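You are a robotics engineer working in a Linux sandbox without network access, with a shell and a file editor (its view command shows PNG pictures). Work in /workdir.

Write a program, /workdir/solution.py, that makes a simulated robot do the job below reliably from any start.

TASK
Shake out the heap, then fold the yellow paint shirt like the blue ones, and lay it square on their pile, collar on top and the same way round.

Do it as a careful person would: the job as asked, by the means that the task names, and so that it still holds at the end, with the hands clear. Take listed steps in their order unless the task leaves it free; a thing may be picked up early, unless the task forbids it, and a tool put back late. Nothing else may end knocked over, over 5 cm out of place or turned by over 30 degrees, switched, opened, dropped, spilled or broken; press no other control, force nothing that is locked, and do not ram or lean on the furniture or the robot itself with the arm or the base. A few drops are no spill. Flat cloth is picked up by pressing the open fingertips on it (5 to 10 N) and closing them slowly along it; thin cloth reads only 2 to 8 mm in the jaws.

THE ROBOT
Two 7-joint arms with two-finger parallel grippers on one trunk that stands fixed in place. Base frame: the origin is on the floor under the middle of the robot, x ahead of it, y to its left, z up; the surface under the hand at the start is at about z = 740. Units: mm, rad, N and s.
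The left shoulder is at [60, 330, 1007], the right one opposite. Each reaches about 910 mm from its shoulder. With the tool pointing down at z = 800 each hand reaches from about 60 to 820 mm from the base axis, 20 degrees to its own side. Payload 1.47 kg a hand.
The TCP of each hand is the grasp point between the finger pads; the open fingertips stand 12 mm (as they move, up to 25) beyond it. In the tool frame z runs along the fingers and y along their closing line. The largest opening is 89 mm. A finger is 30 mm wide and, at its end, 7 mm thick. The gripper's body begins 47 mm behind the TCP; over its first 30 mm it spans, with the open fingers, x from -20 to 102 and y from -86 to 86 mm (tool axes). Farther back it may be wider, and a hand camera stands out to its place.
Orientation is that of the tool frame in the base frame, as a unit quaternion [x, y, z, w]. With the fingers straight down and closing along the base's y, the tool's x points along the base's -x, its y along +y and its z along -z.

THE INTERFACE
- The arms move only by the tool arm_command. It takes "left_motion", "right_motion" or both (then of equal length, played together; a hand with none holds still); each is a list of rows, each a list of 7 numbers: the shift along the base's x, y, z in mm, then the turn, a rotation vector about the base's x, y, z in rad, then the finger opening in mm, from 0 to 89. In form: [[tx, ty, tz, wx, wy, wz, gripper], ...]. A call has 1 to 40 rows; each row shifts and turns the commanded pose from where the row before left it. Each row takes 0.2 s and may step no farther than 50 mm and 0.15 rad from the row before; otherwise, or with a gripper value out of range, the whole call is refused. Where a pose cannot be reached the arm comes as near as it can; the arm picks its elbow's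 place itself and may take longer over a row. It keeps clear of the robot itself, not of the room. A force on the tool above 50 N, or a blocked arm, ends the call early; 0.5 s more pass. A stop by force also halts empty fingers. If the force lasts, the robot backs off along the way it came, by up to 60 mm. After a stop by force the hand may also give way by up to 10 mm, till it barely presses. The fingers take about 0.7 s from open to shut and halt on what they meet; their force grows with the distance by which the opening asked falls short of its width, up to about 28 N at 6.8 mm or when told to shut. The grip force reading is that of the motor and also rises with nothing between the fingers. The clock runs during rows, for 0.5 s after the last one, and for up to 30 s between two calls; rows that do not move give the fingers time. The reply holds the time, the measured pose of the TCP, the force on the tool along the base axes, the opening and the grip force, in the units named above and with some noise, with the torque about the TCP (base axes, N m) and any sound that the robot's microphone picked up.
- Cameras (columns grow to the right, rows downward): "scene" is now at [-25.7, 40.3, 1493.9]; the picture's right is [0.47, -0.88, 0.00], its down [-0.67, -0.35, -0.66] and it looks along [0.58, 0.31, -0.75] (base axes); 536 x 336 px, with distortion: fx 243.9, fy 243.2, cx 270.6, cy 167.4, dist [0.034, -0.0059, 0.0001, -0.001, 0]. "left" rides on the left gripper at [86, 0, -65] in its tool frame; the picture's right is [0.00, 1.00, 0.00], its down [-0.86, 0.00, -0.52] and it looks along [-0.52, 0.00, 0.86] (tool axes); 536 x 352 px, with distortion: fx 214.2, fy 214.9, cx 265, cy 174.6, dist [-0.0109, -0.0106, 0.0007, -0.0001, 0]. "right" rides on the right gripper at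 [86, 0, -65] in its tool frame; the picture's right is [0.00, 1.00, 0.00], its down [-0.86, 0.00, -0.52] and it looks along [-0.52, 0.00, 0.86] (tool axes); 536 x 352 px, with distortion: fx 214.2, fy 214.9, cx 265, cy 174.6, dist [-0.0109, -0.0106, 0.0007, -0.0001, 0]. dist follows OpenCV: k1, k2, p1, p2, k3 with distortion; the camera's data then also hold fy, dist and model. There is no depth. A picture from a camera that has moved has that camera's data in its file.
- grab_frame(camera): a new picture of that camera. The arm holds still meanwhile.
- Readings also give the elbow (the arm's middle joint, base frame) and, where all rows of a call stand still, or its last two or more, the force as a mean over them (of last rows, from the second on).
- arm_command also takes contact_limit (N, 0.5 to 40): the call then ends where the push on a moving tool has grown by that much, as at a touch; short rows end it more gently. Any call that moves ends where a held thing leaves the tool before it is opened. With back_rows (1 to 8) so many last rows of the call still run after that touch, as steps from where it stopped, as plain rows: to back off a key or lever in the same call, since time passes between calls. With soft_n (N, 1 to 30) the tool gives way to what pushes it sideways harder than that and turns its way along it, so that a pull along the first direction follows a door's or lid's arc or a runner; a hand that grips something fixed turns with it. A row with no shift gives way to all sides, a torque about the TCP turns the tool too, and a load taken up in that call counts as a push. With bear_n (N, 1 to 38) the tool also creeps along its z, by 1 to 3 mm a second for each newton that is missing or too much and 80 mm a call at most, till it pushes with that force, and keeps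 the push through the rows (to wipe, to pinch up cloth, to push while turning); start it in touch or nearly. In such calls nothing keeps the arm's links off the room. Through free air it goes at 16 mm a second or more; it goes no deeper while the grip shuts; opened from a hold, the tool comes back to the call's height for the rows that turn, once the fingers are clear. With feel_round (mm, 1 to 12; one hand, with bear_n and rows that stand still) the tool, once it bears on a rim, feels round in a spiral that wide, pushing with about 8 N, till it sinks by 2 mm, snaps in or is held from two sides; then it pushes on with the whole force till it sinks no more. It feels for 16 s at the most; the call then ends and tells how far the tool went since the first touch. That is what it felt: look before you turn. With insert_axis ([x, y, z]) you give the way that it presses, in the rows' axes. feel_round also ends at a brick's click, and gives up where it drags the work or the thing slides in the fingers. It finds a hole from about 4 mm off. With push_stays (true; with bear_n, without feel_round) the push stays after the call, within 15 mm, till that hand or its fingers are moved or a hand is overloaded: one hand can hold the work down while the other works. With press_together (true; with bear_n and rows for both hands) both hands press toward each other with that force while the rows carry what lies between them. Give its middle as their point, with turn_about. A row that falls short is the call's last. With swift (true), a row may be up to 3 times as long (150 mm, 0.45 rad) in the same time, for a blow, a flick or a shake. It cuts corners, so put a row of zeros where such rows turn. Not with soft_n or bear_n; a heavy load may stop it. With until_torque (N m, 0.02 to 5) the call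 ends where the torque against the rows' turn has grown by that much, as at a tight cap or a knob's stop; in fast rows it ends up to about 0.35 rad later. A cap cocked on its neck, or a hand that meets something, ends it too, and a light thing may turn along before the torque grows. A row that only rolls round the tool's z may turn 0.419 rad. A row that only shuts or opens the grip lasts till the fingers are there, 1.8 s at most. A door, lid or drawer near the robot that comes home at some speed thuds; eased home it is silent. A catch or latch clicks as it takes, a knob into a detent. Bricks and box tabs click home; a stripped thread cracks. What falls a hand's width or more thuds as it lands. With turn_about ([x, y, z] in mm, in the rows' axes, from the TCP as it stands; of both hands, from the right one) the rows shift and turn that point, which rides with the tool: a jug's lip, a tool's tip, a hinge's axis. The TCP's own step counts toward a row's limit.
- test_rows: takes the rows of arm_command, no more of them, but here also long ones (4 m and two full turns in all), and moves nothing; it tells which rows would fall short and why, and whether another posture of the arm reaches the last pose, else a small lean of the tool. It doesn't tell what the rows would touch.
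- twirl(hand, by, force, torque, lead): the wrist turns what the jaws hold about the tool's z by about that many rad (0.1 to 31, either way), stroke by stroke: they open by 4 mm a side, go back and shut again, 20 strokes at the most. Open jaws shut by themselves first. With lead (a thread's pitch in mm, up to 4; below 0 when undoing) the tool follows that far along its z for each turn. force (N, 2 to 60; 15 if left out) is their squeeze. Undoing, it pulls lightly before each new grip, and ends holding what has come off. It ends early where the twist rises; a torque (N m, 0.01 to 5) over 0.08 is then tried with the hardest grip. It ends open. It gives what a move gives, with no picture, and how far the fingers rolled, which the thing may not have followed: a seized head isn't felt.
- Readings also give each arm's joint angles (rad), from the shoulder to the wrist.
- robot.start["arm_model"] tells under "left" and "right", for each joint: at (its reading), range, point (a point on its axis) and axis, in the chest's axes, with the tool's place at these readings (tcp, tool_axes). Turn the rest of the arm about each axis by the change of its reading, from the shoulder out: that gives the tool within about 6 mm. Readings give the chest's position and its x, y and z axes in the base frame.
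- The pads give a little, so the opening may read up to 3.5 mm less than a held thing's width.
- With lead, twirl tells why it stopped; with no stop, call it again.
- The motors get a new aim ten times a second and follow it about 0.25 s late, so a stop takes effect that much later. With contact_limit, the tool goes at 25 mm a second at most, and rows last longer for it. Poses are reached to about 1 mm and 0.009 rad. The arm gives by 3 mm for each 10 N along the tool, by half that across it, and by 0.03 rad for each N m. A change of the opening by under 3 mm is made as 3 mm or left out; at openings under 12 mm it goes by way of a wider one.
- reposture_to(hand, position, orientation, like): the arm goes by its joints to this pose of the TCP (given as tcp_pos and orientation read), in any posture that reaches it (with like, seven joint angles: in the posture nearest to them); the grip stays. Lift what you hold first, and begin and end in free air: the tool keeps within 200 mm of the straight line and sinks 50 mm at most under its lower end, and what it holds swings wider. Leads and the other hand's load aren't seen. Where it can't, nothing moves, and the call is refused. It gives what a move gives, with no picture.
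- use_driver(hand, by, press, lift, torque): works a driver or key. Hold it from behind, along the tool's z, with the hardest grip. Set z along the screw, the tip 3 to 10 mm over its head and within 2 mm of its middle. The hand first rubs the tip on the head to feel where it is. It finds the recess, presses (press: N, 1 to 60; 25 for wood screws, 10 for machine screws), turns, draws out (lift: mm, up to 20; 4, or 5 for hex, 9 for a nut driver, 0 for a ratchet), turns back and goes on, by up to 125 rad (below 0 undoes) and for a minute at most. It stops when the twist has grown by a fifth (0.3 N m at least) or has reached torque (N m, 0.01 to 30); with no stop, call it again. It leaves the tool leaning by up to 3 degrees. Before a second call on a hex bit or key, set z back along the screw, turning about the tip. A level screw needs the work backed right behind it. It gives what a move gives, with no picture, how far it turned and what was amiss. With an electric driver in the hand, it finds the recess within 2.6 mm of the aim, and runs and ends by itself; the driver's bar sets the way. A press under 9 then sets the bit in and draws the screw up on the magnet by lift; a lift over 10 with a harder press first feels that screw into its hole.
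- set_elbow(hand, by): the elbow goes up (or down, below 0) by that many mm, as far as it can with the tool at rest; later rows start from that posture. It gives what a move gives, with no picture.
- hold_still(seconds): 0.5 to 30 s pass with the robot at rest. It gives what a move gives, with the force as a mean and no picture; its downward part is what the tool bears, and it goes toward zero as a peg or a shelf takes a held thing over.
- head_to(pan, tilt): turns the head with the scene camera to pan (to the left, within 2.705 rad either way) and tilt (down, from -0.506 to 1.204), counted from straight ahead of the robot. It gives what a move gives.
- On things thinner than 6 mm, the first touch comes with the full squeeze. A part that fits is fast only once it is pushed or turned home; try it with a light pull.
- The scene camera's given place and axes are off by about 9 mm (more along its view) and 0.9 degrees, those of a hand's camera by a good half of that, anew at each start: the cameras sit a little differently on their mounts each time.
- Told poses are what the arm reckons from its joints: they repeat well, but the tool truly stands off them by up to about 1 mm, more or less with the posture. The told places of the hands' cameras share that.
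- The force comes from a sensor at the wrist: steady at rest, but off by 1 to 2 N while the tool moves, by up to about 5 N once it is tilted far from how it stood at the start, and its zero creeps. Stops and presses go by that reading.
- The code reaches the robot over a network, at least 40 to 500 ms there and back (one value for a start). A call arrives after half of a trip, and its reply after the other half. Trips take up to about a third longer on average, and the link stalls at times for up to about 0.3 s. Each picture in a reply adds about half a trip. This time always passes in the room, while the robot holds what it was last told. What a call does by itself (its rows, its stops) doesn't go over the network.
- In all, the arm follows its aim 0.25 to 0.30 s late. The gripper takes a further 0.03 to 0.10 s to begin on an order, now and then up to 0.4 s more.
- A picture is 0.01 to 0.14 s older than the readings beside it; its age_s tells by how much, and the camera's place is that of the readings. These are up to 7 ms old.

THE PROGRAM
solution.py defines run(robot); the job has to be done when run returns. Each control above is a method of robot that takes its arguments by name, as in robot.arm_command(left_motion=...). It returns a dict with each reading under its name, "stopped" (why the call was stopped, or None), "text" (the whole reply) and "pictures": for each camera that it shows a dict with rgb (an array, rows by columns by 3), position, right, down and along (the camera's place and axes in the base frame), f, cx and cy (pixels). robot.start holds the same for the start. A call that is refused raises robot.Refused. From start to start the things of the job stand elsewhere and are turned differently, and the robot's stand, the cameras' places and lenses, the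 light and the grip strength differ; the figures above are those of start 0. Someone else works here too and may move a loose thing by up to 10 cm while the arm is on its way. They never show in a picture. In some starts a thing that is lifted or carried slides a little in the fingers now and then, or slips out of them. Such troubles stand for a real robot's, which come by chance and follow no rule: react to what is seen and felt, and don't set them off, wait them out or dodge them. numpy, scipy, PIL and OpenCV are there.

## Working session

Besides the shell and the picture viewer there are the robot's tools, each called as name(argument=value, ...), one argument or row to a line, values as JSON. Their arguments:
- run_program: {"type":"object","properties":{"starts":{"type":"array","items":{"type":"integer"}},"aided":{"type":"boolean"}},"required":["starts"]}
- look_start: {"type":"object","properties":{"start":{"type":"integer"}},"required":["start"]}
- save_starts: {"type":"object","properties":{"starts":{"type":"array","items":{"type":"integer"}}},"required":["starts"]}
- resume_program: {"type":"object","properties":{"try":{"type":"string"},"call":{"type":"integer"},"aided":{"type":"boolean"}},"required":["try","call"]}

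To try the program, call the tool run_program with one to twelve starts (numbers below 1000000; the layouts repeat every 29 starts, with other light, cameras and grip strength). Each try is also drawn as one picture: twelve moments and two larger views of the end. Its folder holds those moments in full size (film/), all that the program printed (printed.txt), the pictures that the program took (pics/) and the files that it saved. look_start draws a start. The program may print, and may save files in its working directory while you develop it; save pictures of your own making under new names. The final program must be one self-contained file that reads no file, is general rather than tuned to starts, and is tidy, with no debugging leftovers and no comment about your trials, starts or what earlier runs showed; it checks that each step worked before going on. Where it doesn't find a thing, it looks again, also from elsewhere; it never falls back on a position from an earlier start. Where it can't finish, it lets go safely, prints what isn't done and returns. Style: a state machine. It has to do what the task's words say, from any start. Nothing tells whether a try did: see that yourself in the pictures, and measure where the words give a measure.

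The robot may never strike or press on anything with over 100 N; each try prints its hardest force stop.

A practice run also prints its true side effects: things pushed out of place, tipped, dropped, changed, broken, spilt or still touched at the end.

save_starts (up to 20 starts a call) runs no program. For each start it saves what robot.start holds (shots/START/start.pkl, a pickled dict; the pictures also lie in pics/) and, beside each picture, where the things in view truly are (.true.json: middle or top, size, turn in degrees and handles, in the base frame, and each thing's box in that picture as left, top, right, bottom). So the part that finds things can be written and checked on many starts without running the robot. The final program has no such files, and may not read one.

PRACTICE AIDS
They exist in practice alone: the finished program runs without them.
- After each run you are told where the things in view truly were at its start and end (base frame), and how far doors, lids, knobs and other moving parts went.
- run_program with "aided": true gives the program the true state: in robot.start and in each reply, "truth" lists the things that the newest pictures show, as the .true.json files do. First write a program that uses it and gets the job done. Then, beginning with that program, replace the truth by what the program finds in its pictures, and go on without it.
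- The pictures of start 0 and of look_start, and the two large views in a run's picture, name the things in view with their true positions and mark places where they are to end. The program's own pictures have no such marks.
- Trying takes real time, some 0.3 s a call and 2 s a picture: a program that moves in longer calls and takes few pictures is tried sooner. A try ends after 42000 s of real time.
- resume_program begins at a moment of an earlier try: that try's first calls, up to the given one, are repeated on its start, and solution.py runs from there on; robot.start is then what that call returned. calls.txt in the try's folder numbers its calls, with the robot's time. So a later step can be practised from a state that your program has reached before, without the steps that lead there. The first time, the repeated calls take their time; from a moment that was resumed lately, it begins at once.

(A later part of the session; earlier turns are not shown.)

run_program(
  starts=[289,290,291,292],
)

```text
start 289: the program ran to its end; ended at 153 s after 55 calls; force stops 0; side effects: none; picture: runs/022_start289/film.png
truly, at the start (base frame, mm): yellow paint shirt middle [522.0, 311.0, 772.0], its own corners (two of the hem, then the upper outer ends) [[601.0, 315.0, 741.0], [529.0, 307.0, 741.0], [473.0, 409.0, 741.0], [577.0, 234.0, 741.0]], the middle of its top edge [438.0, 333.0, 745.0], 20% lying open; folded paint shirt middle [385.0, -84.0, 771.0], turned -89.0 degrees; folded paint shirt middle [395.0, -81.0, 750.0], turned -92.0 degrees; thick pin middle [414.0, 735.0, 774.0], turned 90.0 degrees; thin pin middle [336.0, 735.0, 774.0], turned 90.0 degrees; thick pin middle [375.0, 736.0, 774.0], turned 90.0 degrees; thin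 pin middle [415.0, 776.0, 774.0], turned 90.0 degrees; thin pin middle [455.0, 776.0, 774.0], turned 90.0 degrees; thick pin middle [335.0, 776.0, 774.0], turned 90.0 degrees; guide peg middle [374.0, 775.0, 765.0], turned 90.0 degrees; pin block middle [395.0, 755.0, 753.0], turned -90.0 degrees
truly, at the end (base frame, mm): yellow paint shirt middle [377.0, -80.0, 796.0], its own corners (two of the hem, then the upper outer ends) [[464.0, -15.0, 785.0], [455.0, -117.0, 783.0], [441.0, -48.0, 802.0], [408.0, -128.0, 800.0]], the middle of its top edge [496.0, -59.0, 782.0], 28% lying open; folded paint shirt middle [385.0, -84.0, 771.0], turned -89.0 degrees; folded paint shirt middle [395.0, -81.0, 750.0], turned -92.0 degrees
On the pile: 184 x 234 mm, edges within 8 mm, 6 mm sticking out.
Done.

start 290: the program ran to its end; ended at 434 s after 141 calls; force stops 0; side effects: none; picture: runs/022_start290/film.png
truly, at the start (base frame, mm): yellow paint shirt middle [528.0, 429.0, 772.0], its own corners (two of the hem, then the upper outer ends) [[449.0, 425.0, 741.0], [521.0, 433.0, 741.0], [577.0, 331.0, 741.0], [473.0, 506.0, 741.0]], the middle of its top edge [612.0, 407.0, 745.0], 20% lying open; folded paint shirt middle [397.0, 31.0, 771.0], turned -97.0 degrees; folded paint shirt middle [407.0, 28.0, 750.0], turned -99.0 degrees; thin pin middle [336.0, 835.0, 774.0], turned 90.0 degrees
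truly, at the end (base frame, mm): yellow paint shirt middle [390.0, 31.0, 796.0], its own corners (two of the hem, then the upper outer ends) [[482.0, 121.0, 782.0], [432.0, -48.0, 788.0], [447.0, 30.0, 794.0], [408.0, -5.0, 795.0]], the middle of its top edge [512.0, 33.0, 782.0], 31% lying open; folded paint shirt middle [396.0, 31.0, 771.0], turned -97.0 degrees; folded paint shirt middle [406.0, 28.0, 750.0], turned -100.0 degrees
On the pile: 200 x 230 mm, edges within 20 mm, 18 mm sticking out.
On the pile: 203 x 234 mm, edges within 15 mm, 10 mm sticking out.
Done.

start 291: the program ran to its end; ended at 223 s after 80 calls; force stops 0; side effects: none; picture: runs/022_start291/film.png
truly, at the start (base frame, mm): yellow paint shirt middle [472.0, 361.0, 772.0], its own corners (two of the hem, then the upper outer ends) [[551.0, 366.0, 741.0], [479.0, 357.0, 741.0], [422.0, 459.0, 741.0], [527.0, 284.0, 741.0]], the middle of its top edge [388.0, 383.0, 745.0], 20% lying open; folded paint shirt middle [361.0, 66.0, 771.0], turned -78.0 degrees; folded paint shirt middle [371.0, 78.0, 750.0], turned -80.0 degrees; shirt basket middle [690.0, -41.0, 782.0], turned 178.0 degrees; thick pin middle [364.0, 785.0, 774.0], turned 90.0 degrees; thick pin middle [325.0, 786.0, 774.0], turned 90.0 degrees; thin pin middle [286.0, 785.0, 774.0], turned 90.0 degrees; thin pin middle [405.0, 826.0, 774.0], turned 90.0 degrees; thin pin middle [365.0, 826.0, 774.0], turned 90.0 degrees; pin block middle [345.0, 805.0, 753.0], turned -90.0 degrees; guide peg middle [324.0, 825.0, 765.0], turned 90.0 degrees; thick pin middle [285.0, 826.0, 774.0], turned 90.0 degrees; clamp knob middle [485.0, 805.0, 749.0], turned 90.0 degrees
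truly, at the end (base frame, mm): yellow paint shirt middle [347.0, 68.0, 797.0], its own corners (two of the hem, then the upper outer ends) [[384.0, 137.0, 788.0], [411.0, 23.0, 793.0], [402.0, 84.0, 798.0], [379.0, 66.0, 795.0]], the middle of its top edge [471.0, 101.0, 783.0], 30% lying open; folded paint shirt middle [361.0, 66.0, 771.0], turned -78.0 degrees; folded paint shirt middle [371.0, 78.0, 750.0], turned -80.0 degrees; shirt basket middle [690.0, -41.0, 782.0], turned 178.0 degrees
lay_by_side broke off: the fingers met something above the table
On the pile: 194 x 242 mm, edges within 8 mm, 4 mm sticking out.
Done.

start 292: the program ran to its end; ended at 211 s after 73 calls; force stops 0; side effects: none; picture: runs/022_start292/film.png
truly, at the start (base frame, mm): yellow paint shirt middle [522.0, 361.0, 772.0], its own corners (two of the hem, then the upper outer ends) [[601.0, 366.0, 741.0], [529.0, 357.0, 741.0], [472.0, 459.0, 741.0], [577.0, 284.0, 741.0]], the middle of its top edge [438.0, 383.0, 745.0], 20% lying open; folded paint shirt middle [393.0, -2.0, 771.0], turned -88.0 degrees; folded paint shirt middle [403.0, 3.0, 750.0], turned -91.0 degrees
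truly, at the end (base frame, mm): yellow paint shirt middle [386.0, 5.0, 797.0], its own corners (two of the hem, then the upper outer ends) [[470.0, 38.0, 787.0], [452.0, -52.0, 785.0], [435.0, 22.0, 802.0], [406.0, -7.0, 786.0]], the middle of its top edge [505.0, 11.0, 782.0], 28% lying open; folded paint shirt middle [393.0, -2.0, 771.0], turned -88.0 degrees; folded paint shirt middle [403.0, 3.0, 750.0], turned -91.0 degrees
On the pile: 180 x 219 mm, edges within 4 mm, 6 mm sticking out.
Done.
```

View /workdir/dev/v.png

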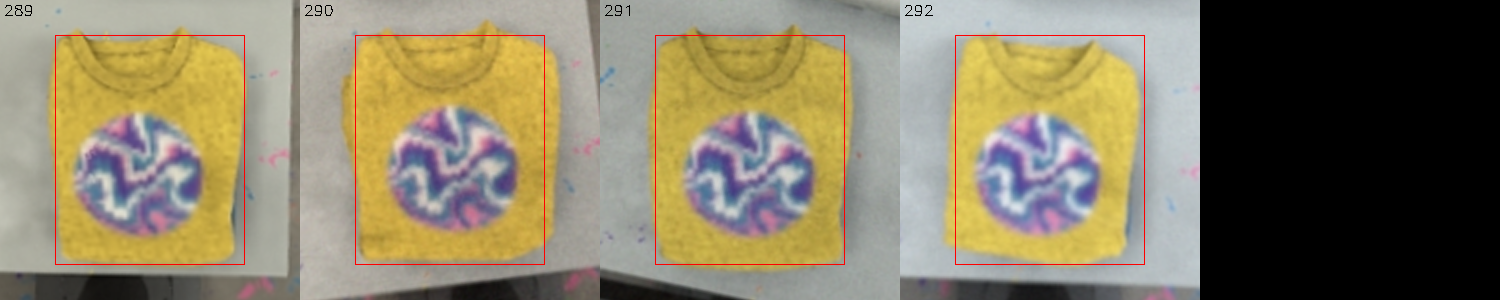

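View /workdir/runs/022_start290/film.png

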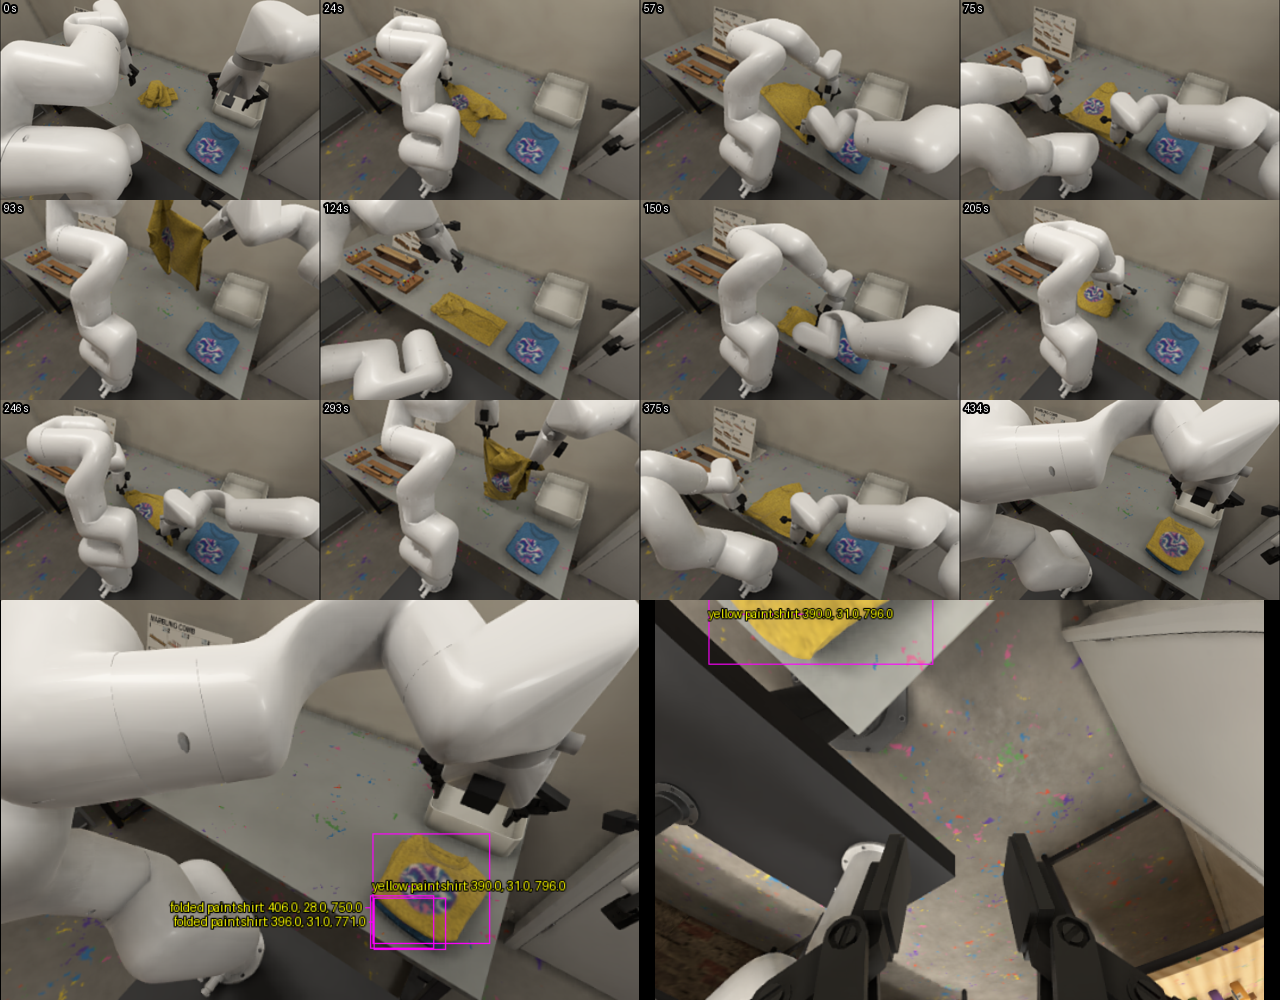

